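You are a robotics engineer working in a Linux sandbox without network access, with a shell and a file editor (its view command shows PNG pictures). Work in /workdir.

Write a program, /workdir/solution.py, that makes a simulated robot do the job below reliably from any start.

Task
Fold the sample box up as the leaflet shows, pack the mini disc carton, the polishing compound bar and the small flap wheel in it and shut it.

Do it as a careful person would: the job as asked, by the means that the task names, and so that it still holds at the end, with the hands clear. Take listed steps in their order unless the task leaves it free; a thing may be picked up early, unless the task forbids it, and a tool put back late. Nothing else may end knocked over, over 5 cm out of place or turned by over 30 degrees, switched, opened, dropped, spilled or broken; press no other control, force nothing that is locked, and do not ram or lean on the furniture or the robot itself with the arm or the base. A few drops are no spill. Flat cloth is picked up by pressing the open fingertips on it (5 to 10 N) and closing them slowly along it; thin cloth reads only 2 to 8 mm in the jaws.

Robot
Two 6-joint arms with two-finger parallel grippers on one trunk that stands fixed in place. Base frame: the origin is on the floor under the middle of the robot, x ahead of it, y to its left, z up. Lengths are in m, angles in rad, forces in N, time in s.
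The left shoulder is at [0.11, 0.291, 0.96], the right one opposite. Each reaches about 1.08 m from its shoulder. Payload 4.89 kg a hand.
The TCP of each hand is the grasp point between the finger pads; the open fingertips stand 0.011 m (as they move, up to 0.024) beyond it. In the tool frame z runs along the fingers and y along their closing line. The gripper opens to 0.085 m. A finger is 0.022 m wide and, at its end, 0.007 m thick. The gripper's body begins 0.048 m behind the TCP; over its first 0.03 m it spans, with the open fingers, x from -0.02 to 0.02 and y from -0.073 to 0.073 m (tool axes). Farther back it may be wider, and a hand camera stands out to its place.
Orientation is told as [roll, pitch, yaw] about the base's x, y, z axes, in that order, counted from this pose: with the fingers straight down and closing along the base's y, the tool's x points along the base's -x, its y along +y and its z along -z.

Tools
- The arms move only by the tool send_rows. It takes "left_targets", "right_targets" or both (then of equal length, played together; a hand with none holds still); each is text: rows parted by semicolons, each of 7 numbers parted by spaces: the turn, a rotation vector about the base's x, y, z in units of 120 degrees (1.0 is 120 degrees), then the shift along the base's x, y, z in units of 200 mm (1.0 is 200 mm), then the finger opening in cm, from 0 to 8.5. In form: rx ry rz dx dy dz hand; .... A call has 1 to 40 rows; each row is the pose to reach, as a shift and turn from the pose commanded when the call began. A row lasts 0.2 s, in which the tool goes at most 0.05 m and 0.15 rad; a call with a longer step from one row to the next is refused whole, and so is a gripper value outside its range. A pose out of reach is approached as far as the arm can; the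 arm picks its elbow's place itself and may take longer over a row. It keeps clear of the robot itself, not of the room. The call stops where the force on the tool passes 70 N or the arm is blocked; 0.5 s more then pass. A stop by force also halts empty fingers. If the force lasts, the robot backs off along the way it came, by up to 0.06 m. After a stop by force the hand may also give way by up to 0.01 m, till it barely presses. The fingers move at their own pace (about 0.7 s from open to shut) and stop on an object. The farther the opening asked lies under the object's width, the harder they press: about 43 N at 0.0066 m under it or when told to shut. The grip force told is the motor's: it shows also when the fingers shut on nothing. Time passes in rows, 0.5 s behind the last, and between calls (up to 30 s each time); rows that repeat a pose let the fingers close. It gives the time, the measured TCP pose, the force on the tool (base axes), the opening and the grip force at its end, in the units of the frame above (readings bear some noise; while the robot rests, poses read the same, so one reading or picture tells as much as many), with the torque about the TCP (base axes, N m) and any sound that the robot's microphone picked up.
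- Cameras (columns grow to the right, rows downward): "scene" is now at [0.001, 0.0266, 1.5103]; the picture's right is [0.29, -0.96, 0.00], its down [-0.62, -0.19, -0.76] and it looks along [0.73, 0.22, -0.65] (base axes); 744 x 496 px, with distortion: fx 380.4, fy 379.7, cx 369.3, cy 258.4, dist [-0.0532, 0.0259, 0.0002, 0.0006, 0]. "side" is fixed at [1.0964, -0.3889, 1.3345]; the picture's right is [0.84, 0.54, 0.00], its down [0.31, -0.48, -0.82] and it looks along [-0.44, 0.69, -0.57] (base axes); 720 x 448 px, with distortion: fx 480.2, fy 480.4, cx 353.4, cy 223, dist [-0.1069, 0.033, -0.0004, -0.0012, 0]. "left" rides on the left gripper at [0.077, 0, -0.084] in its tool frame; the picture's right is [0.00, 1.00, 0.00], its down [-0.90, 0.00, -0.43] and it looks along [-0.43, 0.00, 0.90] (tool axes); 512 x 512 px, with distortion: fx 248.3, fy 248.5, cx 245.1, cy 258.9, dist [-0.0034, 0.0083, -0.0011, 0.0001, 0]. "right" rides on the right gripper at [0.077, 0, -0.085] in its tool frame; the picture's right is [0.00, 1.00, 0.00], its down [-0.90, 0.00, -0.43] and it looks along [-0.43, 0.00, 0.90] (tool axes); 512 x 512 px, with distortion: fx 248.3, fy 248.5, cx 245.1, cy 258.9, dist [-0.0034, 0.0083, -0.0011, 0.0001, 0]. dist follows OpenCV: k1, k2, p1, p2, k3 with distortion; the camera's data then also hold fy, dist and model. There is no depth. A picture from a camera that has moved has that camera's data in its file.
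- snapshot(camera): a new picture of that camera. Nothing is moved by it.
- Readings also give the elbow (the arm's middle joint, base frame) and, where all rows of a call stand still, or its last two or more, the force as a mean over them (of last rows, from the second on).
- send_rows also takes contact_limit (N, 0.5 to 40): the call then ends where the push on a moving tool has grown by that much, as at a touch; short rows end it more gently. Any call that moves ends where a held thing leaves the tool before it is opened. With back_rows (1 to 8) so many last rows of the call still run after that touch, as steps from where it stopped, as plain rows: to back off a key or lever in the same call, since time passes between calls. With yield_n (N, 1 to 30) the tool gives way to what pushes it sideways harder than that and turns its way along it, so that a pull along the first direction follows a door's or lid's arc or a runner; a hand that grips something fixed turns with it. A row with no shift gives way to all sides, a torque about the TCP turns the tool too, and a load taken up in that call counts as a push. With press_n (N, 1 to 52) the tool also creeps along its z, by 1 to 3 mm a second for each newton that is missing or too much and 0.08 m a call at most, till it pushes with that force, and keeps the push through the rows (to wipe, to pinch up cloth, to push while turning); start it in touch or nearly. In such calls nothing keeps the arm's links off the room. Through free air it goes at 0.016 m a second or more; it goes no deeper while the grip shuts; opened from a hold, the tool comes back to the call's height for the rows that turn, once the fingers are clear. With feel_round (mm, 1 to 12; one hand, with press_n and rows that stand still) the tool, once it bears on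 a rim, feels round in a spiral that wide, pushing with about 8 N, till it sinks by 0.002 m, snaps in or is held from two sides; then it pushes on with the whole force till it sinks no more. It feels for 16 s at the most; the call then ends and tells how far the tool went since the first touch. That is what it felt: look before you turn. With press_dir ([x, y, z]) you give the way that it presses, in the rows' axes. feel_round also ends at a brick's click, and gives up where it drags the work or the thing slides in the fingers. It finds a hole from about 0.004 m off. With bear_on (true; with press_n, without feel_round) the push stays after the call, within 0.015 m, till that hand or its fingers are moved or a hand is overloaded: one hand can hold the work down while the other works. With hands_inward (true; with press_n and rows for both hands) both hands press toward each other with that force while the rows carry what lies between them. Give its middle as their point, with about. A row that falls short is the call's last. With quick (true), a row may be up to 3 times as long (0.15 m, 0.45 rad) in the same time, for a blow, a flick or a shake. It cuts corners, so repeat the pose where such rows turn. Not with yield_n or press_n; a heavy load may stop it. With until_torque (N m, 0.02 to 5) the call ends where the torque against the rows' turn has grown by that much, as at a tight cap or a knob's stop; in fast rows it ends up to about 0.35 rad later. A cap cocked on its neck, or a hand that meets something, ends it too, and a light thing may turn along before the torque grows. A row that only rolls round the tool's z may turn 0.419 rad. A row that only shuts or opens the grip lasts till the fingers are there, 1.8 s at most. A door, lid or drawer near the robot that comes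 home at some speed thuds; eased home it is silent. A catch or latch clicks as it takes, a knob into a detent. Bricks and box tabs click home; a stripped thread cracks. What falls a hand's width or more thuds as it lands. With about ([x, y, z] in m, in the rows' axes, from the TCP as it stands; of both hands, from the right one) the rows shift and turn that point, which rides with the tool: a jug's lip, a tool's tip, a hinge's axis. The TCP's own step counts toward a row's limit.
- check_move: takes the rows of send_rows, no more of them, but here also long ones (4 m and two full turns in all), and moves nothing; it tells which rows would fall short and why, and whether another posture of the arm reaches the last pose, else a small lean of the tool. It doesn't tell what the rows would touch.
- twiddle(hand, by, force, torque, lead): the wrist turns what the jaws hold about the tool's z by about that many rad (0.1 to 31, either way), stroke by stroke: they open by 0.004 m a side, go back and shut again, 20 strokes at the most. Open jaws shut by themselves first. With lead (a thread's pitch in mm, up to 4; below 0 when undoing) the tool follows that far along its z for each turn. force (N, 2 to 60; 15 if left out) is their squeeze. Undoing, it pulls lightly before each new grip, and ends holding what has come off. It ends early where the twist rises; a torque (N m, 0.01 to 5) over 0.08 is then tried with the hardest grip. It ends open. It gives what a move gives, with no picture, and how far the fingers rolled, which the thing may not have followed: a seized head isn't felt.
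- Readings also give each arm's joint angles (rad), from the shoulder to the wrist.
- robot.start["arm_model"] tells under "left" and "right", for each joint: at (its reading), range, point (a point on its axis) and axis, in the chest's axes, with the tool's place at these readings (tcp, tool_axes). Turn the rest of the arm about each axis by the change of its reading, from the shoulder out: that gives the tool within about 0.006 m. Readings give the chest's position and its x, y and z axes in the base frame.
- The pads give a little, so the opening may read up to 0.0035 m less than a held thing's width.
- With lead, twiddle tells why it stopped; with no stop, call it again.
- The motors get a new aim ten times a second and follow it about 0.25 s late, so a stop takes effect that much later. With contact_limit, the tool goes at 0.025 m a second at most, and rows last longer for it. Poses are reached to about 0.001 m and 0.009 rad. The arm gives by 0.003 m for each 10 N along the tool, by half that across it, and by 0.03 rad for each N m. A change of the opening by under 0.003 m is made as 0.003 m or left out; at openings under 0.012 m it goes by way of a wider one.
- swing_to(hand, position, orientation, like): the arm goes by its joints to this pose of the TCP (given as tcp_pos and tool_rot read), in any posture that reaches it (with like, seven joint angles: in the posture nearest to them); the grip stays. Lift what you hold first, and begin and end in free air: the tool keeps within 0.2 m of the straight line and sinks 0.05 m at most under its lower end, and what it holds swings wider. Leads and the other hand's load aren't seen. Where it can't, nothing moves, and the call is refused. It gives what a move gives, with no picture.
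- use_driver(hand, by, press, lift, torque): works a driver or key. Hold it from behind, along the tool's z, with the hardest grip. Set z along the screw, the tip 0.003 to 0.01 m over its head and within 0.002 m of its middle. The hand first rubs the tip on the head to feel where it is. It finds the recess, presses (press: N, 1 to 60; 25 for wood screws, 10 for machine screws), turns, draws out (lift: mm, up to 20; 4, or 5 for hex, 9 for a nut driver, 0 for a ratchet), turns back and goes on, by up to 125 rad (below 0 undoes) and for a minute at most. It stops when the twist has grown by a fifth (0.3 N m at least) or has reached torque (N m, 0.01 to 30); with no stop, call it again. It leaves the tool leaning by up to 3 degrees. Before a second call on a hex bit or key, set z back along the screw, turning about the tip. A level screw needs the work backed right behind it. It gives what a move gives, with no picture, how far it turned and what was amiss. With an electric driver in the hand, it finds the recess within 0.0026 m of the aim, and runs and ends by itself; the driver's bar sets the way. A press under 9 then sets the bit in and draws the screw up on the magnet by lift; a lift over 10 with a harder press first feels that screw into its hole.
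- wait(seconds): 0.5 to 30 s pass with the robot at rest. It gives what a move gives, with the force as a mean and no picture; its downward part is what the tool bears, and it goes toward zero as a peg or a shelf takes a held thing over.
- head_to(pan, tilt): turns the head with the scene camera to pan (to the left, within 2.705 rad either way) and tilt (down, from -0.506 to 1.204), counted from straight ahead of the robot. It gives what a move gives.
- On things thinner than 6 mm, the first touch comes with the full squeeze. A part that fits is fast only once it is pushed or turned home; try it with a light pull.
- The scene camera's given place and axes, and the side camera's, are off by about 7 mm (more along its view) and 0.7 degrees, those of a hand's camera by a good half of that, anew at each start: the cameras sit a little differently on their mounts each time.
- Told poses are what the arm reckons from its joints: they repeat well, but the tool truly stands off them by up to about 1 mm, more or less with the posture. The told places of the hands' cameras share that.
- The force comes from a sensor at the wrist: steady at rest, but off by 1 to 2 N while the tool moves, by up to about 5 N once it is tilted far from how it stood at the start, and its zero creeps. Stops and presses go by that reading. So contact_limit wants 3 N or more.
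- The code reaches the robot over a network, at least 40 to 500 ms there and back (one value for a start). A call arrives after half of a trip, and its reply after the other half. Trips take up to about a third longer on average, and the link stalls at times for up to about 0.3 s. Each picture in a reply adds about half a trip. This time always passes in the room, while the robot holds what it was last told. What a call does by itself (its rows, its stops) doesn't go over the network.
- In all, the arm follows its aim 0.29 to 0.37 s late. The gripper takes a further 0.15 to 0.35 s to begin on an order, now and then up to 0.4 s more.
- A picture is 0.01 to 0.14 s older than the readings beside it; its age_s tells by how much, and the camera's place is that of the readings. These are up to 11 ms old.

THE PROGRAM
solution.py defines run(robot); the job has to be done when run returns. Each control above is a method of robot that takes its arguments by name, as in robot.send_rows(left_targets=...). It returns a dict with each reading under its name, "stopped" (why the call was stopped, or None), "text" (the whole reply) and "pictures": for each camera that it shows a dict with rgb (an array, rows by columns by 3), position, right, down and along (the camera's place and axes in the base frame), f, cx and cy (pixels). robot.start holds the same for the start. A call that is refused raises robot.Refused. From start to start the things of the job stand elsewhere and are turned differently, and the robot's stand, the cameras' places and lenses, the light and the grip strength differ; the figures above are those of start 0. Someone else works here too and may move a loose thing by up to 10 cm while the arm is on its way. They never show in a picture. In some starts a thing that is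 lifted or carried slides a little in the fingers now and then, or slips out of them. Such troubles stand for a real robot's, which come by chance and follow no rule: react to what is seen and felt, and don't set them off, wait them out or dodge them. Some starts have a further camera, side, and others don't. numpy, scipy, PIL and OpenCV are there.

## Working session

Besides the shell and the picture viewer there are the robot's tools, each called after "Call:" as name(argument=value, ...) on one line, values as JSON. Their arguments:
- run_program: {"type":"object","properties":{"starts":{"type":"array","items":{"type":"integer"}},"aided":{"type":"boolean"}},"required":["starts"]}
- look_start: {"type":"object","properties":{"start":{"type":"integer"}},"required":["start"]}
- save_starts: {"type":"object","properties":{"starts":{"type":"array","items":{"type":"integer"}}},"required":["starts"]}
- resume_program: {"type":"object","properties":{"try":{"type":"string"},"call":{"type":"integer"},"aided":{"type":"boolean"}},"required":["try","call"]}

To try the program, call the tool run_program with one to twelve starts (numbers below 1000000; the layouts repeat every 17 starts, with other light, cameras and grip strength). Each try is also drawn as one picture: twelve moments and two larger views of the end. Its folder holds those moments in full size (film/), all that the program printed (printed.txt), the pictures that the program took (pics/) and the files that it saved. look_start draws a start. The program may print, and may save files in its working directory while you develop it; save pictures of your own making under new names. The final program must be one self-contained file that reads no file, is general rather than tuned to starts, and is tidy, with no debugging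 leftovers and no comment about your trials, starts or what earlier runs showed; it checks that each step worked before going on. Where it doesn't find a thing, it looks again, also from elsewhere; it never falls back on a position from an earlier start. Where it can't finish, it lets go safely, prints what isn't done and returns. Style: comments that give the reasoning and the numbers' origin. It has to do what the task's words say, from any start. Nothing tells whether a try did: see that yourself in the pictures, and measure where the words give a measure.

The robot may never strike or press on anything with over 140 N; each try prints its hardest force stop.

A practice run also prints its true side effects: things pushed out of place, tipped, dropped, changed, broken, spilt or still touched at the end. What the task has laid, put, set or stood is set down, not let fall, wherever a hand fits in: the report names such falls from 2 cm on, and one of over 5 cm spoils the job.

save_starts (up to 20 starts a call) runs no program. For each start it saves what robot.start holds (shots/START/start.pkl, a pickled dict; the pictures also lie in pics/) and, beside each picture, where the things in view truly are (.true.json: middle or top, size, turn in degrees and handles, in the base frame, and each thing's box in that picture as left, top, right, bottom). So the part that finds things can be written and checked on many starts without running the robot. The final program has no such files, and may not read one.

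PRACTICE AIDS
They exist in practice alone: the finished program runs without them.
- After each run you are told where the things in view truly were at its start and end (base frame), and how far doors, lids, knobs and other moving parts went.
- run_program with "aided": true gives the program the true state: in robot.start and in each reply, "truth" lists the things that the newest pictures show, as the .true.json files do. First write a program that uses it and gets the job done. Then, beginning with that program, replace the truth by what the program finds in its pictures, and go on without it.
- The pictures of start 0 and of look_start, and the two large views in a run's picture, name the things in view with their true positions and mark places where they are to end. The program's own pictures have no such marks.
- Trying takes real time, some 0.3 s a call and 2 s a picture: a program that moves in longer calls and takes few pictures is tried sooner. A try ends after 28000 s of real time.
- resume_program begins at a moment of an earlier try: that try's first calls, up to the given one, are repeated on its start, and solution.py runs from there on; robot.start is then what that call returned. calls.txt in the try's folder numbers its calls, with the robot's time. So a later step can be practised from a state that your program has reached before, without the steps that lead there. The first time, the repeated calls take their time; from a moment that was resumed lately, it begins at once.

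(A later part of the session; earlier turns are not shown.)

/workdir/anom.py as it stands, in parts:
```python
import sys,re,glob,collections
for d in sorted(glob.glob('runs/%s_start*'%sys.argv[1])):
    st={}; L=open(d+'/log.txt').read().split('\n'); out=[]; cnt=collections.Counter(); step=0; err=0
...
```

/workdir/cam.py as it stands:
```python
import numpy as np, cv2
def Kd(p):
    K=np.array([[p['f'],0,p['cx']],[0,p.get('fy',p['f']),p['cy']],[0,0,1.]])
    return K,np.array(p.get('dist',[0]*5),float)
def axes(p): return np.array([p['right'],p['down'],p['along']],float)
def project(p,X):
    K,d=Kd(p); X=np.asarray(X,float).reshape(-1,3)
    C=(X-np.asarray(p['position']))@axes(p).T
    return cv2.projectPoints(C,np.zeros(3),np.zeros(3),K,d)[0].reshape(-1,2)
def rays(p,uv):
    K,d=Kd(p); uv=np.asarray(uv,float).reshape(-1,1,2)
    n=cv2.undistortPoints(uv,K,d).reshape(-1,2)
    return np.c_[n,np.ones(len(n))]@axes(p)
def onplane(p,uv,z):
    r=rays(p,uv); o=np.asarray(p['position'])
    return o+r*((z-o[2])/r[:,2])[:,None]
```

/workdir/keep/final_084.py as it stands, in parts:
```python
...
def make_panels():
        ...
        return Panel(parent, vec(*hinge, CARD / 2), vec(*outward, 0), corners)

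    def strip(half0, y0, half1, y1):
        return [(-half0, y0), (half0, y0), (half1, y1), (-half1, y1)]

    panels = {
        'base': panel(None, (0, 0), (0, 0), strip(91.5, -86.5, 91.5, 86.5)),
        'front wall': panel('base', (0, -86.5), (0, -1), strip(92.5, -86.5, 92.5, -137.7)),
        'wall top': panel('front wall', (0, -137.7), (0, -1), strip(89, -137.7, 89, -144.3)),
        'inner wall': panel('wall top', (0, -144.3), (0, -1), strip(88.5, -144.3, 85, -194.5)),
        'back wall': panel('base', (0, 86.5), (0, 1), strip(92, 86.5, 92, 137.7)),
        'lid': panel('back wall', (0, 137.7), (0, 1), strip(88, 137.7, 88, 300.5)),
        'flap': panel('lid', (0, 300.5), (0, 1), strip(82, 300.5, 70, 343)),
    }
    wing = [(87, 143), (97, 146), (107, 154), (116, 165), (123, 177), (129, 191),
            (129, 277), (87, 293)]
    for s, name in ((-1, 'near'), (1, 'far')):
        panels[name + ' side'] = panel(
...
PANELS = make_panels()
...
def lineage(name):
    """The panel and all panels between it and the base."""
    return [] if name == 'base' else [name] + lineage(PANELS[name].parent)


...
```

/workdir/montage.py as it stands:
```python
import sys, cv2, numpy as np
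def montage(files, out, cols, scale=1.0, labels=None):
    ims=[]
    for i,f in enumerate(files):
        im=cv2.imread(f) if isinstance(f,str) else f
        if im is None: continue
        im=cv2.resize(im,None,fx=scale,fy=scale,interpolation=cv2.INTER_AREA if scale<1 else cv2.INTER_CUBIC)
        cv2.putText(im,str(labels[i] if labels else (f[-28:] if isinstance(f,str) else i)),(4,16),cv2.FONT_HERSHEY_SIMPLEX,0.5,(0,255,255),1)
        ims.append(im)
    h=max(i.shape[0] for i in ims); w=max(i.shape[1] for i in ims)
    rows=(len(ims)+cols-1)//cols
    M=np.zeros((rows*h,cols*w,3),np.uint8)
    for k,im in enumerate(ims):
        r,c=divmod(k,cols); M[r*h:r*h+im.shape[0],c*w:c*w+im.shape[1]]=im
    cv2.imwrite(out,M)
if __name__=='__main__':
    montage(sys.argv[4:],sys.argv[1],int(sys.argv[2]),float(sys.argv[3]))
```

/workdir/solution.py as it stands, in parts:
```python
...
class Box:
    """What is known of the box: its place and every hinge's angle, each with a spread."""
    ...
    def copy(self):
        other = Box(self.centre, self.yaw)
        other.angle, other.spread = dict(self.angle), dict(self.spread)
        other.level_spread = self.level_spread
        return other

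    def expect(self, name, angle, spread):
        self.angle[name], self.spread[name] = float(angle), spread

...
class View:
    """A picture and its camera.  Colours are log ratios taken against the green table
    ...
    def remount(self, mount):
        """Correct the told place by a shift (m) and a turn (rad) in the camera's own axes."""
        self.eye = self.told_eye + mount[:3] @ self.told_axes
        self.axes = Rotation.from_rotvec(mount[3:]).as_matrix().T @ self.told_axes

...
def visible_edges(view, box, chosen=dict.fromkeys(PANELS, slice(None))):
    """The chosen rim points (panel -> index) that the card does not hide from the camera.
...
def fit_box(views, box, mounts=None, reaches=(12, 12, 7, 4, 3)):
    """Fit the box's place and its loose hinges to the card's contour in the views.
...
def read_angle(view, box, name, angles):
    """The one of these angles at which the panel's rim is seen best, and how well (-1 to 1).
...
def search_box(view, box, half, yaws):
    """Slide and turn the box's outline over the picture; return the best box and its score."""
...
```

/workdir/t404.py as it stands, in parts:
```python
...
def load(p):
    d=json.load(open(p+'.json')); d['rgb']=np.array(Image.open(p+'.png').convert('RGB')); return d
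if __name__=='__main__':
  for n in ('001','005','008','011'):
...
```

View /workdir/v/odd084.png

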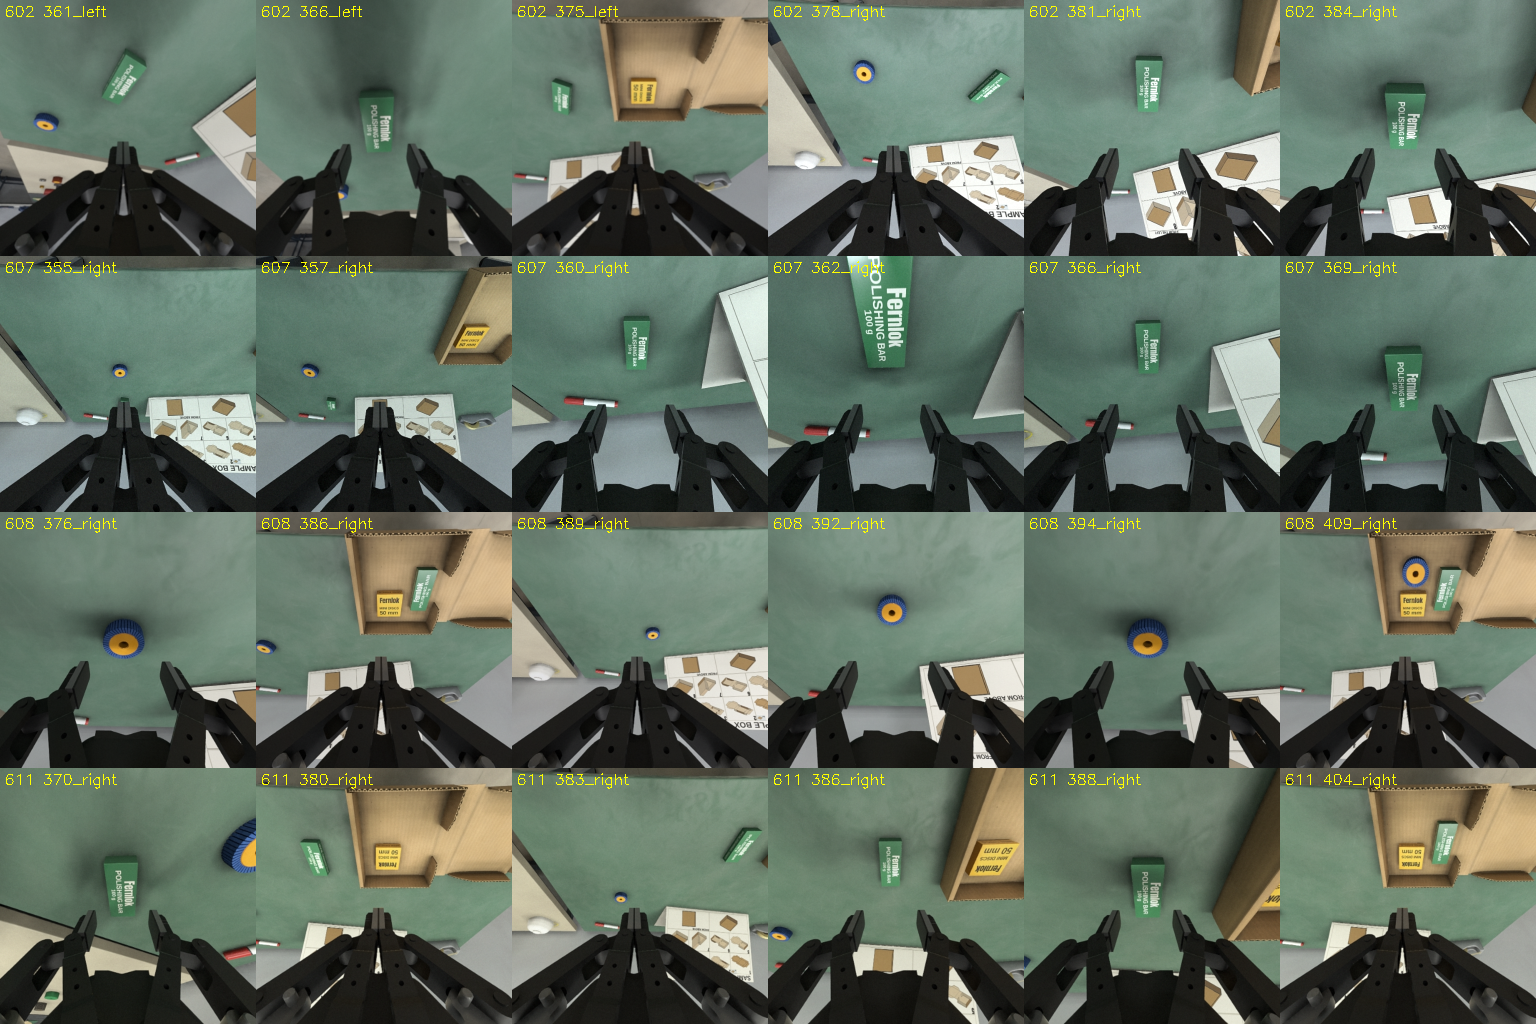

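```bash
cd /workdir && ls runs/084_start606/pics/*.png | sed 's/.*\///' | tr '\n' ' ' | cut -c1-900; echo; sed -n 116,168p runs/084_start606/calls.txt | tr '\n' ';'; echo; echo; ls runs/084_start603/pics/*.png | sed 's/.*\///' | tr '\n' ' ' | cut -c1-800; echo;  sed -n 66,180p runs/084_start603/calls.txt | grep -v send_rows | tr '\n' ';'; cat src/b_view.py
```

```text
000_left.png 000_right.png 000_scene.png 000_side.png 001_scene.png 004_left.png 007_left.png 011_left.png 013_left.png 032_left.png 034_left.png 049_left.png 053_left.png 055_left.png 058_left.png 062_right.png 064_right.png 067_right.png 071_left.png 077_right.png 092_right.png 098_right.png 105_left.png 119_left.png 124_right.png 130_left.png 138_left.png 140_left.png 149_left.png 156_right.png 162_left.png 170_left.png 173_left.png 181_left.png 183_left.png 191_left.png 193_left.png 201_left.png 205_left.png 211_right.png 219_right.png 224_left.png 230_right.png 247_right.png 249_right.png 263_right.png 264_right.png 275_left.png 281_right.png 294_right.png 299_right.png 302_left.png 304_left.png 316_left.png 319_right.png 325_left.png 337_left.png 340_left.png 352_left.png 358_right.png 361_right.png 363_right.png 371_right.png 378_right.png 382_right.png 384_right.png 392_right.png

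116 270.8 s send_rows;117 272.1 s send_rows;118 273.5 s send_rows;119 273.6 s snapshot;120 275.3 s send_rows;121 277.9 s send_rows;122 279.1 s send_rows;123 282.3 s send_rows;124 283.9 s send_rows;125 286.0 s send_rows;126 286.1 s snapshot;127 288.3 s send_rows;128 290.7 s send_rows;129 293.5 s send_rows;130 296.1 s send_rows;131 296.2 s snapshot;132 297.9 s send_rows;133 305.1 s send_rows;134 313.7 s wait;135 316.3 s send_rows;136 317.6 s send_rows;137 319.0 s send_rows;138 319.2 s snapshot;139 321.4 s send_rows;140 321.5 s snapshot;141 323.5 s send_rows;142 330.6 s send_rows;143 339.2 s wait;144 341.8 s send_rows;145 343.2 s send_rows;146 344.6 s send_rows;147 344.6 s snapshot;148 347.1 s send_rows;149 347.2 s snapshot;150 348.9 s send_rows;151 357.1 s send_rows;152 365.7 s wait;153 368.2 s send_rows;154 370.6 s send_rows;155 371.9 s send_rows;156 372.0 s snapshot;157 374.3 s send_rows;158 374.4 s snapshot;159 376.1 s send_rows;160 383.3 s send_rows;161 391.9 s wait;162 394.5 s send_rows;163 395.9 s send_rows;164 397.3 s send_rows;165 397.4 s snapshot;166 399.9 s send_rows;167 403.4 s send_rows;168 406.0 s send_rows;

000_left.png 000_right.png 000_scene.png 000_side.png 001_scene.png 004_left.png 007_left.png 011_left.png 013_left.png 032_left.png 034_left.png 049_left.png 051_left.png 066_left.png 070_left.png 073_left.png 076_left.png 080_right.png 082_right.png 085_right.png 089_left.png 095_right.png 110_right.png 112_right.png 127_right.png 133_right.png 138_left.png 153_left.png 157_right.png 163_left.png 171_left.png 173_left.png 181_left.png 189_right.png 195_left.png 203_left.png 207_left.png 213_right.png 221_right.png 226_left.png 232_right.png 249_right.png 251_right.png 265_right.png 266_right.png 278_left.png 283_right.png 296_right.png 301_right.png 307_left.png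 320_left.png 322_left.png 335_left.png 340_right.png 343_right.png 345_right.png 354_right.png 361_right.png 364_right.png 366_

68 134.8 s snapshot;73 146.2 s snapshot;81 170.4 s wait;85 175.7 s snapshot;87 177.6 s snapshot;95 201.5 s wait;99 206.8 s snapshot;104 218.1 s snapshot;109 229.2 s snapshot;117 254.2 s wait;121 259.7 s snapshot;125 266.2 s snapshot;130 275.8 s snapshot;133 293.2 s wait;137 298.5 s snapshot;139 302.7 s snapshot;142 320.2 s wait;146 325.5 s snapshot;153 338.0 s snapshot;158 347.9 s snapshot;161 365.4 s wait;165 370.6 s snapshot;169 378.2 s snapshot;174 389.4 s snapshot;177 406.9 s wait;

# ---------------------------------------------------------------- pictures

def block(size):
    return np.ones((size, size), np.uint8)


def with_margin(shape, size):
    """A template that rewards a match inside the shape and punishes one in a band around it."""
    return 2.0 * shape.astype(np.float32) - cv2.dilate(shape, block(size))


def table_tint(red, blue, light):
    """The green top's colour among these log ratios, in a picture that also shows card.

    A camera's cast shifts all colours alike, by up to about 0.15.  So the top is the common
    greenish colour that has another common one, the card's, 0.33 redder, 0.13 less blue and
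    0.3 lighter.  The arms' blue caps and a grey wall differ in hue alike, but not in lightness.
    """
    reds, blues = np.arange(-0.42, 0.42, 0.01), np.arange(-0.48, -0.015, 0.01)
    counts = np.histogramdd((red, blue, light), (reds, blues, np.arange(4.1, 5.7, 0.1)))[0]
    counts = cv2.GaussianBlur(counts, (0, 0), 1.5)
    paired = np.minimum(counts[:-33, 13:, :-3], counts[33:, :-13, 3:]).sum(2)
    row, column = np.unravel_index(paired.argmax(), paired.shape)
    return reds[row] + 0.005, blues[column + 13] + 0.005


class View:
    """A picture and its camera.  Colours are log ratios taken against the green table
    top in the same picture, which removes the camera's brightness and cast."""

    def __init__(self, camera, picture, tint=None):
        self.camera = camera
        self.told_eye = vec(*picture['position'])
        self.told_axes = np.array([picture['right'], picture['down'], picture['along']], float)
        self.lens = np.array([[picture['f'], 0, picture['cx']],
                              [0, picture.get('fy', picture['f']), picture['cy']], [0, 0, 1.0]])
        self.dist = vec(*picture.get('dist', [0] * 5))
        self.remount(np.zeros(6))
        rgb = cv2.GaussianBlur(picture['rgb'].astype(np.float32), (0, 0), 0.8)
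        logs = np.log(rgb + 6)
        red, blue = logs[..., 0] - logs[..., 1], logs[..., 2] - logs[..., 1]
        self.light = logs[..., 1].copy()
        bright = self.light > np.log(50)
        tint = tint or table_tint(red[bright], blue[bright], self.light[bright])
        # Glare and shade change the top's colour by a few hundredths from picture to picture.
        green = bright & (abs(red - tint[0]) < 0.08) & (abs(blue - tint[1]) < 0.08)
        if green.sum() > 1500:
            tint = np.median(red[green]), np.median(blue[green])
        self.tint = tint
        self.red, self.blue = red - np.float32(tint[0]), blue - np.float32(tint[1])
        # In a bright picture red clips first.  What also lacks blue is card or a yellow
        # thing, and so is at least as red as the card.
        clipped = (rgb[..., 0] > 245) & (self.blue < -0.07)
        self.red[clipped] = np.maximum(self.red[clipped], 0.34)
        # Red over blue is 0 on the table, about 0.22 on the floor and 0.46 on the card.
        self.warm = self.red - self.blue
        lit = self.light > np.log(35)
        self.card = lit & (self.warm > 0.35) & (self.warm < 0.85) & (self.red > 0.27)
        self.table = lit & (abs(self.red) < 0.1) & (abs(self.blue) < 0.11)

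    def remount(self, mount):
        """Correct the told place by a shift (m) and a turn (rad) in the camera's own axes."""
        self.eye = self.told_eye + mount[:3] @ self.told_axes
        self.axes = Rotation.from_rotvec(mount[3:]).as_matrix().T @ self.told_axes

    def project(self, points):
        """Pixels of world points; those behind or far beside the camera land far outside."""
        c = (np.asarray(points, float) - self.eye) @ self.axes.T
        depth = np.maximum(c[..., 2], 1e-3)
        x, y = np.clip(c[..., 0] / depth, -2, 2), np.clip(c[..., 1] / depth, -2, 2)
        k1, k2, p1, p2, k3 = self.dist
        r2 = x * x + y * y
        gain = 1 + r2 * (k1 + r2 * (k2 + r2 * k3))
        bent = np.stack([x * gain + 2 * p1 * x * y + p2 * (r2 + 2 * x * x),
                         y * gain + 2 * p2 * x * y + p1 * (r2 + 2 * y * y)], -1)
        pixels = bent * self.lens.diagonal()[:2] + self.lens[:2, 2]
        return np.where((c[..., 2:] > 0.02) & (r2[..., None] < 3.5), pixels, -1e4)

    def shows(self, pixels, margin=3):
        height, width = self.light.shape
        return ((pixels > margin) & (pixels < vec(width, height) - 1 - margin)).all(-1)

    @staticmethod
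    def read(image, pixels):
        """Interpolated values of the image at an (n, m, 2) array of pixels; 0 outside."""
        if not pixels.size:
            return np.zeros(pixels.shape[:2], np.float32)
        return cv2.remap(np.asarray(image, np.float32), pixels.astype(np.float32), None,
                         cv2.INTER_LINEAR)

    def from_above(self, image, middle, half, cell):
        """The image laid on the level of middle: rows run along world y, columns along x."""
        steps = np.arange(-half, half + cell / 2, cell)
        x, y = np.meshgrid(middle[0] + steps, middle[1] + steps)
        return self.read(image, self.project(np.stack([x, y, np.full_like(x, middle[2])], -1)))


Edges = namedtuple('Edges', 'point pixel across gradient panel outer')


def visible_edges(view, box, chosen=dict.fromkeys(PANELS, slice(None))):
    """The chosen rim points (panel -> index) that the card does not hide from the camera.

    across is the picture's direction out of the panel, gradient the pixels that the
    edge moves that way per metre, and outer tells that no card lies behind the edge.
    """
    frames, eye = box.frames(), box.local(view.eye)
    points, planes, panels = [], [], []
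    for name, index in chosen.items():
        rot, shift = frames[name]
        rim, outward = RIMS[name][0][index] @ rot.T + shift, RIMS[name][1][index] @ rot.T
        plane = unit(np.cross(np.cross(outward, rot[:, 2]), rim - eye))
        plane *= np.where((plane * outward).sum(1) < 0, -1, 1)[:, None]
        # Of the card's two faces, the one that stands out farther makes the contour.
        points.append(rim + np.tanh(4 * plane @ rot[:, 2])[:, None] * rot[:, 2] * CARD / 2)
        planes.append(plane)
        panels += [name] * len(rim)
    points, planes = np.vstack(points), np.vstack(planes)
    world, normals = box.world(points), planes @ box.axes.T
    pixels = view.project(world)
    step = view.project(world + normals * 1e-3) - pixels
    gain = np.maximum(np.linalg.norm(step, axis=1, keepdims=True), 1e-6)
    distance = np.linalg.norm(points - eye, axis=1)
    behind = box.first_hit(eye, points + planes * 0.3)
    keep = view.shows(pixels, 5) & ((behind - 1) * distance > -2.5)
    outer = np.isinf(behind)
    for aside in (2, 5):
        outer &= np.isinf(box.first_hit(eye, points + planes * aside))
    parts = world, pixels, step / gain, normals * gain * 1e3, np.array(panels), outer
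    return Edges(*(part[keep] for part in parts))


def match_contour(view, edges, reach):
    """For each edge point the offset (px) at which the card ends, and whether one was found."""
    offsets = np.arange(-reach - 3, reach + 3.1, 0.5)
    pixels = edges.pixel[:, None] + edges.across[:, None] * offsets[:, None]
    warm, light = view.read(view.warm, pixels), view.read(view.light, pixels)
    inner, beyond = warm[:, :-12], warm[:, 12:]
    drop = warm[:, 4:-8] - warm[:, 8:-4]
    # A dark thing beyond the card is a finger in front of it, not its edge.
    real = ((inner > 0.33) & (inner - beyond > 0.14) & (light[:, 12:] > light[:, :-12] - 1.0)
            & view.shows(pixels[:, :-12], 0) & view.shows(pixels[:, 12:], 0))
    rank = np.where(real, drop / (1 + (offsets[6:-6] / reach) ** 2), 0)
    best, rows = rank.argmax(1), np.arange(len(rank))
    # The edge lies at the middle of the fall in warmth around the best place.
    around = best[:, None] + 6 + np.arange(-4, 5)
    fall = np.maximum(warm[rows[:, None], around - 1] - warm[rows[:, None], around + 1], 1e-4) ** 2
    return (fall * offsets[around]).sum(1) / fall.sum(1), rank[rows, best] > 0.06


def fit_box(views, box, mounts=None, reaches=(12, 12, 7, 4, 3)):
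    """Fit the box's place and its loose hinges to the card's contour in the views.

    With mounts (camera -> correction) those cameras' mounts are fitted too.  Returns
    the fitted box and the share of the contour in plain view that agrees with it.
    """
    start, box, cameras = box, box.copy(), list(mounts or ())
    # The priors hold what a picture cannot tell.  The mounts' come from the robot's data.
    spread = np.r_[0.01, 0.01, np.radians([3] + [box.spread[name] for name in HINGES]),
                   np.tile([0.004] * 3 + [0.008] * 3, len(cameras))]
    agree = 0.0
    for reach in reaches:
        frames, rows, misses, plain = box.frames(), [], [], 0
        for view in views:
            if view.camera in cameras:
                view.remount(mounts[view.camera])
            edges = visible_edges(view, box)
            edges = Edges(*(part[edges.outer] for part in edges))
            miss, found = match_contour(view, edges, reach)
            beside = edges.pixel[:, None] + edges.across[:, None] * vec(-4, 4)[:, None]
            clear = view.read(view.card | view.table, beside).min(1) > 0.5
            plain += (clear | found & (abs(miss) < 1.5)).sum()
            g, p = edges.gradient[found], edges.point[found]
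            columns = [g[:, 0], g[:, 1], np.cross(p - box.centre, g)[:, 2]]
            for name in HINGES:
                panel, (rot, shift) = PANELS[name], frames[name]
                axis = box.axes @ rot @ np.cross(panel.outward, UP)
                moved = np.isin(edges.panel[found], [n for n in HINGES if name in lineage(n)])
                lever = p - box.world(rot @ panel.hinge + shift)
                columns.append(moved * (np.cross(lever, g) @ axis))
            for camera in cameras:
                own = -1.0 * (camera == view.camera)
                columns += [*(own * g @ view.axes.T).T,
                            *(own * np.cross(p - view.eye, g) @ view.axes.T).T]
            rows.append(np.stack(columns, 1))
            misses.append(miss[found])
        rows, misses = np.vstack(rows), np.concatenate(misses)
        if len(misses) < 25:
            return start, 0.0
        gone = np.concatenate([(box.centre - start.centre)[:2], np.radians(
            [box.yaw - start.yaw] + [box.angle[name] - start.angle[name] for name in HINGES]),
            *(mounts[camera] for camera in cameras)])
        left = misses
        for scale in (reach, reach / 2, reach / 4, reach / 4):
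            # Neighbouring points share their errors, so each counts as good to 2 px only.
            weight = 0.25 / (1 + (left / scale) ** 2) ** 2
            step = np.linalg.solve(rows.T * weight @ rows + np.diag(spread ** -2.0),
                                   rows.T * weight @ misses - gone / spread ** 2)
            left = misses - rows @ step
        box.centre[:2] += step[:2]
        box.yaw += np.degrees(step[2])
        for k, name in enumerate(HINGES):
            box.angle[name] += np.degrees(step[3 + k])
        for camera, change in zip(cameras, step[3 + len(HINGES):].reshape(-1, 6)):
            mounts[camera] = mounts[camera] + change
        agree = (abs(left) < 1.5).sum() / max(plain, 50)
    return box, agree


def read_angle(view, box, name, angles):
    """The one of these angles at which the panel's rim is seen best, and how well (-1 to 1).

    A cut edge shows its flutes, and a standing panel is much darker than flat card, so
    the rim is a line of contrast even against card.  Points behind a finger count nothing.
    """
    trial, panel, scores = box.copy(), PANELS[name], []
    contrast = np.maximum(*(cv2.morphologyEx(image, cv2.MORPH_GRADIENT, block(3))
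                            for image in (view.light, view.warm)))
    brown, lit = view.warm > 0.33, view.light > np.log(45)
    free = (RIMS[name][0] - panel.hinge) @ panel.outward > 8
    for angle in angles:
        trial.angle[name] = angle
        edges = visible_edges(view, trial, {name: free})
        pixels = edges.pixel[:, None] + edges.across[:, None] * vec(-4, -2, -1, 0, 4)[:, None]
        card, plain = view.read(brown, pixels) > 0.5, view.read(brown | lit, pixels).min(1) > 0.5
        strength = np.clip(view.read(contrast, pixels)[:, 1:4].mean(1) / 0.3, 0, 1)
        wrong = ~card[:, :2].any(1) | edges.outer & card[:, 4]
        votes = np.where(wrong, -0.7, strength - 0.25) * plain
        scores.append(votes.sum() / (plain.sum() + 0.3 * free.sum()))
    scores = np.convolve(np.pad(scores, 1, 'edge'), (0.25, 0.5, 0.25), 'valid')
    return float(angles[scores.argmax()]), scores.max()


def search_box(view, box, half, yaws):
    """Slide and turn the box's outline over the picture; return the best box and its score."""
    cell, size = 0.005, 80
    seen = view.from_above(view.card * 1.0 - view.table, box.centre, half + size * cell, cell)
    best, best_score = box, -1.0
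    for yaw in yaws:
        trial = box.copy()
        trial.yaw = yaw
        shape = np.zeros((2 * size + 1,) * 2, np.uint8)
        for name, (rot, shift) in trial.frames().items():
            outline = PANELS[name].outline
            corners = trial.world(np.c_[outline, np.zeros(len(outline))] @ rot.T + shift)
            rays = corners - view.eye
            rays *= (box.centre[2] - view.eye[2]) / np.minimum(rays[:, 2:], -0.03)
            cells = (view.eye + rays - box.centre)[:, :2] / cell + size
            cv2.fillConvexPoly(shape, np.round(cells * 8).astype(np.int32), 1, shift=3)
        pattern = with_margin(shape, 11)
        scores = cv2.matchTemplate(seen, pattern, cv2.TM_CCORR) / abs(pattern).sum()
        _, score, _, spot = cv2.minMaxLoc(scores)
        if score > best_score:
            trial.centre[:2] += vec(*spot) * cell - half
            best, best_score = trial, score
    return best, best_score


# The heading into the table, and how far ahead its near edge and how far left its end lie (m).
Table = namedtuple('Table', 'yaw edge left_end')


def find_table(view, z):
    """The green top's near edge.  Its left end is left open, since an arm may hide it."""
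    middle, half, cell = vec(0.8, 0, z), 1.1, 0.005
    green = (view.from_above(view.table, middle, half, cell) > 0.5).astype(np.uint8)
    green = cv2.morphologyEx(green, cv2.MORPH_OPEN, block(4))
    card = (view.from_above(view.card, middle, half, cell) > 0.5).astype(np.uint8)
    count, labels = cv2.connectedComponents(cv2.dilate(green | card, block(5)))
    sizes = np.bincount(labels[green > 0], minlength=count)
    if sizes.max() * cell ** 2 < 0.05:
        return None
    top = green * (labels == sizes.argmax())
    rim = top - cv2.erode(top, block(3))
    points = np.argwhere(rim)[:, ::-1] * cell - half + middle[:2]

    def support(yaw):
        depth = points @ vec(cos(yaw), sin(yaw))
        edge = np.percentile(depth, 1)
        return (abs(depth - edge - 0.002) < 0.006).sum() * (edge > 0.25), yaw, edge

    _, yaw, edge = max(support(yaw) for yaw in np.arange(-70, 70.1, 0.5))
    return Table(yaw, edge, np.inf)
```

```bash
cd /workdir && python3 - <<'E'
from montage import montage
sel={606:['162_left','170_left','173_left','181_left','183_left','191_left','193_left','201_left'],
603:['163_left','171_left','173_left','181_left']}
F=[];L=[]
for s,v in sel.items():
    for n in v: F.append('runs/084_start%d/pics/%s.png'%(s,n)); L.append('%d %s'%(s,n))
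montage(F,'v/ear084.png',4,0.75,L)
E
```

```text
(no output)
```

View /workdir/v/ear084.png

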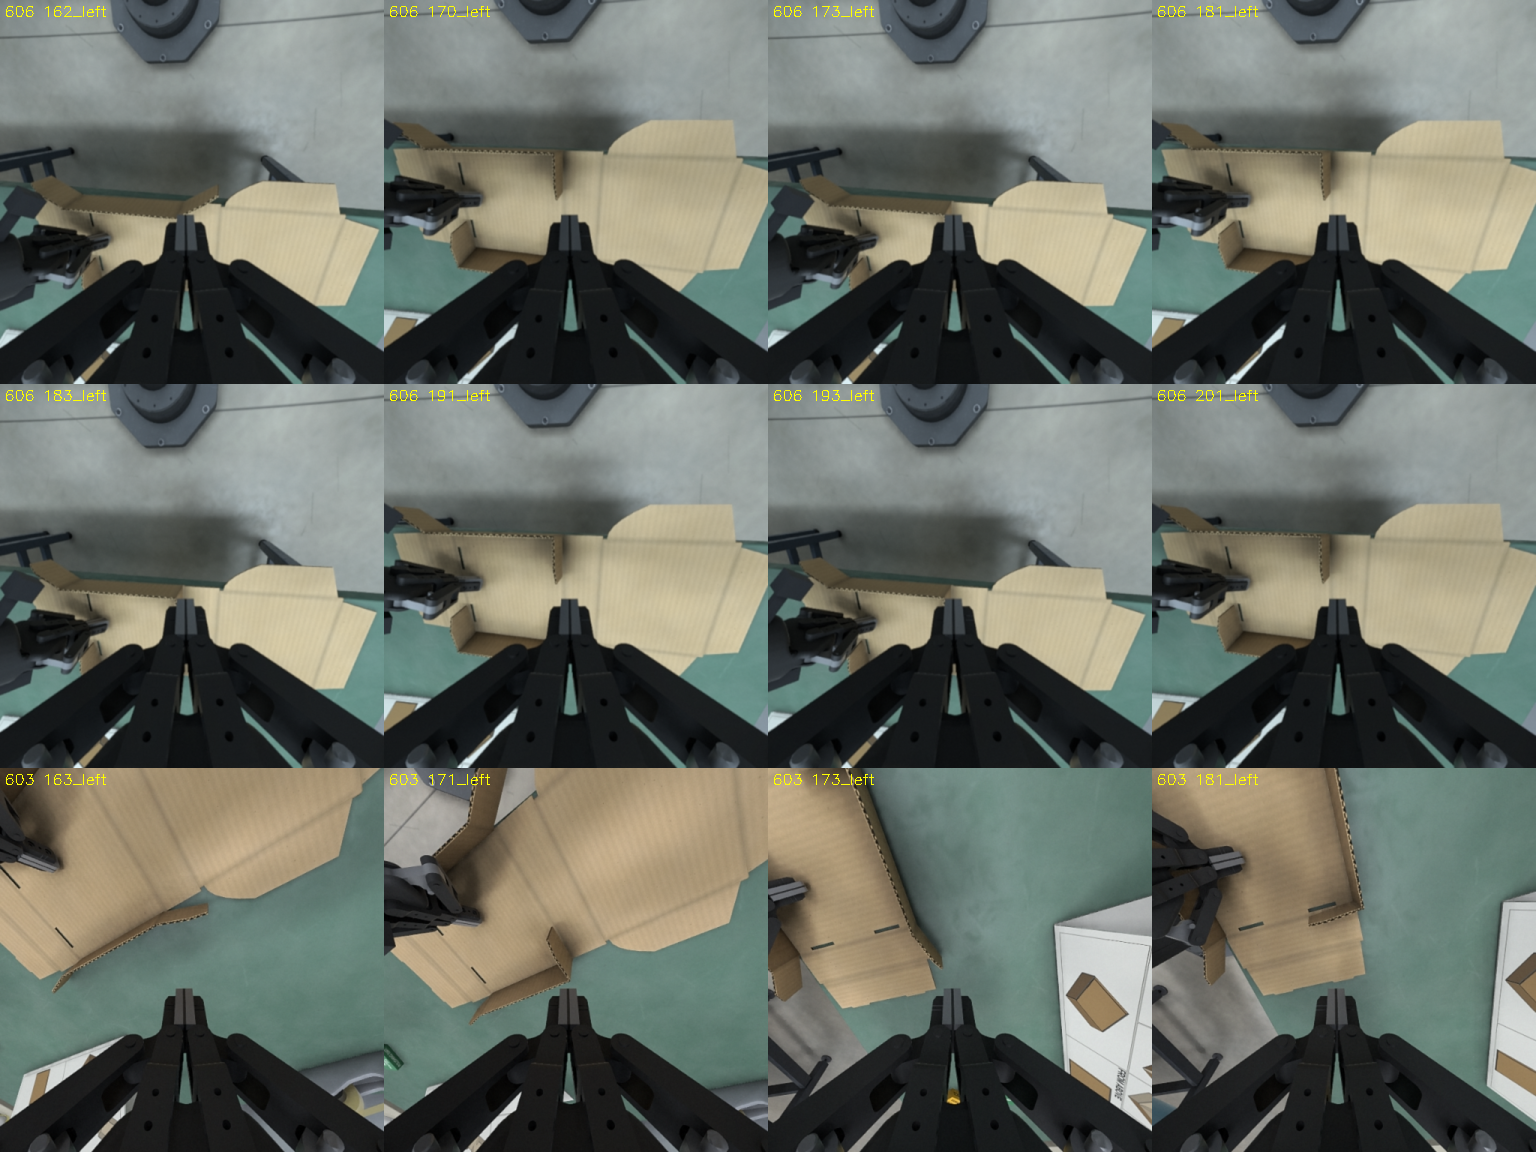

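```bash
cd /workdir && cat runs/084_start606/pics/170_left.json | head -c 700; echo; cat > t606.py <<'E'
import json, sys, numpy as np, cv2
import importlib.util
spec=importlib.util.spec_from_file_location('sol',sys.argv[1] if len(sys.argv)>1 else 'solution.py'); S=importlib.util.module_from_spec(spec); spec.loader.exec_module(S)
D='runs/084_start606/pics/'
def pic(n):
    p=json.load(open(D+n+'.json')); p['rgb']=cv2.imread(D+n+'.png')[...,::-1].copy(); return p
tints={}
def view(n,mounts=None):
    cam=n.split('_')[1]; v=S.View(cam,pic(n),tints.get(cam))
    if min(v.card.mean(),v.table.mean())>0.05: tints.setdefault(cam,v.tint)
    if mounts: v.remount(mounts[cam])
    return v
for n in ('004_left','007_left'): view(n)
box=S.Box((0.666,0.129,0.74),1); box.level_spread=0.0003
v=view('049_left'); box,sc=S.search_box(v,box,0.1,np.arange(-10,11,2)); box,ag=S.fit_box([v],box); print(box.centre,box.yaw,ag)
mounts={'left':np.zeros(6),'right':np.zeros(6)}
vs=[view(n) for n in('053_left','055_left','058_left','062_right','064_right','067_right')]
box,ag=S.fit_box(vs,box,mounts,(14,14,10,7,4,3,3)); print(box.centre,box.yaw,ag,mounts)
for n,a in (('near side',90),('far side',90),('far back ear',88),('far front ear',88)): box.expect(n,a,2)
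box.expect('near back ear',-35,6); box.expect('near front ear',-35,6)
ims=[]
for n in ('162_left','170_left','173_left','181_left','183_left','191_left','193_left','201_left'):
    v=view(n,mounts)
    meas=n[:3] in('170','181','191','201')
    if meas: box.expect('near back ear',88,4)
    box,ag=S.fit_box([v],box)
    print(n,'agree %.2f'%ag,box.centre.round(4),round(box.yaw,1),{k:round(box.angle[k],1) for k in('near side','near back ear','near front ear','far side','back wall')})
    if meas:
        print('   best',S.read_angle(v,box,'near back ear',np.arange(-45,120,1.5)))
        print('   ',' '.join('%d:%.2f'%(a,S.read_angle(v,box,'near back ear',np.array([a-1.5,a,a+1.5]))[1]) for a in list(range(-45,75,9))+list(range(75,105,3))))
        im=cv2.resize(cv2.imread(D+n+'.png'),None,fx=4,fy=4,interpolation=cv2.INTER_CUBIC)
        e=S.visible_edges(v,box)
        for p in e.pixel: cv2.circle(im,tuple(int(x*4+2) for x in p),1,(0,0,255),-1)
        ims.append(im[600:1200,500:1200])
        ang,sc=S.read_angle(v,box,'near back ear',np.arange(-45,120,1.5))
        box.expect('near back ear',*((ang,2) if sc>0.15 else (-45,10)))
cv2.imwrite('v/t606.png',np.vstack([np.hstack(ims[:2]),np.hstack(ims[2:])]))
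E
python3 t606.py
```

```text
{"position": [0.5348, 0.2681, 0.9922], "right": [-0.0265, 0.9842, -0.1754], "down": [0.9286, 0.0893, 0.3601], "along": [0.3701, -0.1534, -0.9162], "f": 248.3, "cx": 245.1, "cy": 258.9, "fy": 248.5, "dist": [-0.0034, 0.0083, -0.0011, 0.0001, 0], "model": "radial", "age_s": 0.03}
[0.66504859 0.13174931 0.74      ] 1.6162618353113327 0.9478260869565217
[0.66525457 0.13052244 0.74      ] 0.9500424983391836 0.963527851458886 {'left': array([ 0.00331373,  0.00187846, -0.00088991, -0.0002123 , -0.01131987,
        0.00544878]), 'right': array([0.0013716 , 0.00353613, 0.00306162, 0.00888788, 0.00283876,
       0.00718288])}
162_left agree 0.99 [0.6661 0.1331 0.74  ] 1.2 {'near side': np.float64(90.1), 'near back ear': np.float64(-27.7), 'near front ear': np.float64(-31.4), 'far side': np.float64(90.4), 'back wall': np.float64(-0.1)}
170_left agree 0.96 [0.6668 0.1336 0.74  ] 1.0 {'near side': np.float64(89.7), 'near back ear': np.float64(88.0), 'near front ear': np.float64(-32.2), 'far side': np.float64(89.6), 'back wall': np.float64(-0.1)}
   best (0.0, np.float64(0.3237845465799715))
    -45:-0.50 -36:-0.49 -27:-0.50 -18:-0.45 -9:-0.26 0:0.32 9:-0.02 18:-0.05 27:-0.06 36:-0.04 45:-0.04 54:-0.03 63:0.01 72:0.07 75:0.09 78:0.12 81:0.15 84:0.28 87:0.30 90:0.17 93:0.02 96:0.02 99:0.02 102:0.02
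173_left agree 0.98 [0.6664 0.1336 0.74  ] 1.1 {'near side': np.float64(89.5), 'near back ear': np.float64(0.0), 'near front ear': np.float64(-32.8), 'far side': np.float64(89.9), 'back wall': np.float64(-0.2)}
181_left agree 0.96 [0.6672 0.1344 0.74  ] 1.0 {'near side': np.float64(89.2), 'near back ear': np.float64(88.0), 'near front ear': np.float64(-32.0), 'far side': np.float64(89.0), 'back wall': np.float64(-0.2)}
   best (0.0, np.float64(0.32786792324435327))
    -45:-0.51 -36:-0.49 -27:-0.50 -18:-0.44 -9:-0.27 0:0.33 9:-0.02 18:-0.05 27:-0.06 36:-0.05 45:-0.05 54:-0.04 63:-0.01 72:0.05 75:0.07 78:0.10 81:0.14 84:0.26 87:0.32 90:0.27 93:0.05 96:0.02 99:0.02 102:0.01
183_left agree 0.97 [0.6665 0.134  0.74  ] 1.1 {'near side': np.float64(89.0), 'near back ear': np.float64(0.0), 'near front ear': np.float64(-32.8), 'far side': np.float64(89.1), 'back wall': np.float64(-0.2)}
191_left agree 0.96 [0.6671 0.1346 0.74  ] 1.0 {'near side': np.float64(88.6), 'near back ear': np.float64(88.0), 'near front ear': np.float64(-31.8), 'far side': np.float64(88.8), 'back wall': np.float64(-0.2)}
   best (0.0, np.float64(0.3360179162794544))
    -45:-0.51 -36:-0.50 -27:-0.49 -18:-0.46 -9:-0.29 0:0.34 9:-0.02 18:-0.05 27:-0.06 36:-0.04 45:-0.04 54:-0.04 63:-0.01 72:0.04 75:0.07 78:0.10 81:0.14 84:0.25 87:0.31 90:0.26 93:0.04 96:0.01 99:0.02 102:0.02
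193_left agree 0.97 [0.6666 0.1342 0.74  ] 1.2 {'near side': np.float64(88.4), 'near back ear': np.float64(-1.2), 'near front ear': np.float64(-32.4), 'far side': np.float64(88.9), 'back wall': np.float64(-0.2)}
201_left agree 0.95 [0.667  0.1347 0.74  ] 1.0 {'near side': np.float64(87.5), 'near back ear': np.float64(88.0), 'near front ear': np.float64(-31.5), 'far side': np.float64(88.6), 'back wall': np.float64(-0.3)}
   best (87.0, np.float64(0.3196218587624524))
    -45:-0.52 -36:-0.51 -27:-0.49 -18:-0.48 -9:-0.31 0:0.34 9:-0.02 18:-0.06 27:-0.06 36:-0.05 45:-0.05 54:-0.04 63:-0.02 72:0.04 75:0.07 78:0.09 81:0.13 84:0.26 87:0.32 90:0.29 93:0.06 96:0.02 99:0.02 102:0.01
```

```bash
cd /workdir && grep -h " measure " runs/083_start413/log.txt | cut -c1-260 | head -14; ls -d runs/*_start*/log.txt | sed 's/_start.*//' | sort | uniq -c | tail -15; cat dev.py | head -120
```

```text
#85 197s measure right near side -> 90  err [-0.3, -1.2, -1.3] -0.2 y1.2 |  
#107 255s measure left far side -> 88.5  err [-1.2, -0.4, -1.3] -0.3 y1.6 |  
#123 299s measure left far back ear -45 -> 87  err [-0.1, 0.2, -1.3] -0.1 y1.4 | fbe=87 
#132 329s measure left far front ear -45 -> 85.5  err [0.3, -0.2, -1.3] -0.4 y1.5 | fs=84 ffe=85 
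#151 379s measure left near back ear -45 -> 90  err [-1.9, -1.2, -1.3] -0.2 y1.4 | nbe=91 
#167 424s measure right near front ear -45 -> 87  err [-1.1, 0.6, -1.3] -0.0 y1.2 | nfe=88 
#193 482s measure right front wall -> 52.5  err [-0.1, -0.9, -1.3] 0.1 y0.7 |  
#209 512s measure right front wall -> 88.5  err [0.5, -0.0, -1.3] -0.3 y0.6 |  
#237 582s measure right near wing -> 94.5  err [0.0, -0.5, -1.3] -0.1 y2.1 |  
#278 682s measure left far wing -> 99  err [-2.1, 0.3, -1.3] -0.1 y2.0 |  
#292 719s measure left flap -> 67.5  err [-2.6, -0.7, -1.3] -0.2 y1.7 |  
      1 runs/062
      1 runs/063
      1 runs/068
      1 runs/069
      1 runs/070
      1 runs/071
      1 runs/072
      1 runs/073
      1 runs/074
      1 runs/075
      1 runs/076
      1 runs/077
      1 runs/078
     12 runs/079
     12 runs/083
import json,cv2,numpy as np,glob
from cam import *
def load(f):
    p=json.load(open(f.replace('.png','.json'))); p['rgb']=cv2.imread(f)[:,:,::-1]; return p
def rectify(p,c,yaw,z,x0,x1,y0,y1,res):
    X,Y=np.meshgrid(np.arange(x0,x1,res),np.arange(y0,y1,res),indexing='ij')
    cs,sn=np.cos(yaw),np.sin(yaw)
    P=np.stack([c[0]+cs*X-sn*Y,c[1]+sn*X+cs*Y,np.full_like(X,z)],-1)
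    uv=project(p,P).reshape(*X.shape,2).astype(np.float32)
    return cv2.remap(np.ascontiguousarray(p['rgb'][:,:,::-1]),uv[...,0],uv[...,1],cv2.INTER_CUBIC)
```

```bash
cd /workdir && python3 montage.py v/s603.png 4 0.75 runs/084_start603/pics/{095,110,112,127}_right.png
```

```text
(no output)
```

View /workdir/v/s603.png

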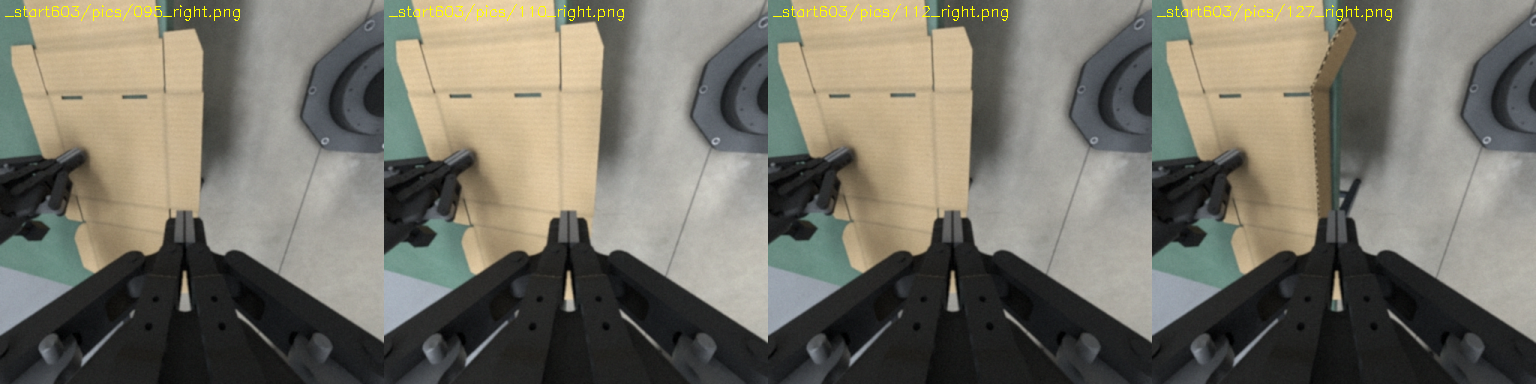

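```bash
cd /workdir && nproc && cat > margins.py <<'E'
import json, sys, glob, os, pickle, numpy as np, cv2
import importlib.util
from multiprocessing import Pool
cv2.setNumThreads(1)
spec=importlib.util.spec_from_file_location('sol','keep/final_084.py'); S=importlib.util.module_from_spec(spec); spec.loader.exec_module(S)
ORDER=[('near side','right',90,85),('far side','left',90,85),('far back ear','left',88,80),('far front ear','left',88,80),('near back ear','left',88,80),('near front ear','right',88,80),
('front wall','right',52,25),('lock','right',90,78),('near wing','right',97,91),('far wing','left',98,91),('flap','left',69,58)]
def one(D):
    files=[f for f in sorted(glob.glob(D+'/pics/*.png')) if '/000_' not in f]
    calls=[l.split() for l in open(D+'/calls.txt')]
    after=[];w=False; adj=[]; last=None
    for c in calls:
        if c[3]=='wait': w=True
        if c[3]=='snapshot': after.append(w); adj.append(last=='snapshot'); w=False
        last=c[3]
    if len(after)!=len(files): return D,'count %d %d'%(len(after),len(files)),[]
    cams=[f[:-4].split('_')[-1] for f in files]
    if 'right' not in cams: return D,'no right',[]
    tints={}; mounts={'left':np.zeros(6),'right':np.zeros(6)}
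    def view(i):
        p=json.load(open(files[i][:-4]+'.json')); p['rgb']=cv2.imread(files[i])[...,::-1].copy()
        v=S.View(cams[i],p,tints.get(cams[i]))
        if min(v.card.mean(),v.table.mean())>0.05: tints.setdefault(cams[i],v.tint)
        v.remount(mounts[cams[i]]); return v
    r=cams.index('right'); view(cams.index('left'))
    v=view(r-4); box=S.Box((v.eye[0]+0.05,v.eye[1]-0.05,0.74),0)
    box,sc=S.search_box(v,box,0.2,np.arange(-12,60,3)); box,ag=S.fit_box([v],box)
    box,ag=S.fit_box([view(i) for i in range(r-3,r+3)],box,mounts,(14,14,10,7,4,3,3))
    k=0; out=[]
    for i in range(r+3,len(files)):
        if k>=len(ORDER): break
        name,cam,aim,least=ORDER[k]
        meas=(adj[i] if name=='lock' else after[i]) and cams[i]==cam
        pan='front wall' if name=='lock' else name
        if meas:
            box.expect(pan,aim,4)
            if 'side' in name:
                for e in S.HINGES:
                    if S.PANELS[e].parent==name: box.expect(e,-35,6)
            if name=='front wall':
                for n,a in zip(('front wall','wall top','inner wall'),(52,58,16)): box.expect(n,a,8)
            if name=='lock':
                for n,a in zip(('front wall','wall top','inner wall'),(90,85,95)): box.expect(n,a,2)
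        v=view(i); b,ag=S.fit_box([v],box)
        if ag<0.7:
            m=S.search_box(v,box,0.13,box.yaw+np.arange(-32,33,4))[0]
            b,ag=max((b,ag),S.fit_box([v],m),key=lambda f:f[1])
        if ag>=0.5: box=b
        if meas:
            low=-45 if 'ear' in name.split() else 0
            A=np.arange(low,120,1.5)
            sc=np.array([S.read_angle(v,box,pan,np.array([a]))[1] for a in A])
            sc=np.convolve(np.pad(sc,1,'edge'),(0.25,0.5,0.25),'valid')
            out.append((name,files[i],A,sc,ag,box.copy().__dict__,{c:m.copy() for c,m in mounts.items()},dict(tints)))
            ang=A[sc.argmax()] if sc.max()>0.15 else low
            nxt=[j for j in range(i+1,len(files))][:1]
            box.expect(pan,ang,2 if sc.max()>0.15 else 10)
            if ang>=least:
                k+=1
                if name=='lock':
                    for n in S.HINGES:
                        if 'back wall' not in S.lineage(n): box.expect(n,90,1)
    return D,'ok k=%d'%k,out
if __name__=='__main__':
    ds=sorted(sum((glob.glob('runs/%s_start*'%r) for r in sys.argv[1:]),[]))
    with Pool(os.cpu_count()) as p: res=p.map(one,ds,1)
    pickle.dump(res,open('v/margins.pkl','wb'))
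    for D,m,o in res:
        if m!='ok k=11' or len(o)!=11: print(D,m,len(o))
E
export OMP_NUM_THREADS=1 OPENBLAS_NUM_THREADS=1; time python3 margins.py 079 080 082 083 084
```

```text
2
runs/080_start404 no right 0
runs/082_start418 ok k=11 14
runs/083_start466 ok k=11 14
runs/084_start603 ok k=11 12
runs/084_start606 ok k=11 14
real	4m30.090s
user	8m44.698s
sys	0m1.146s
```

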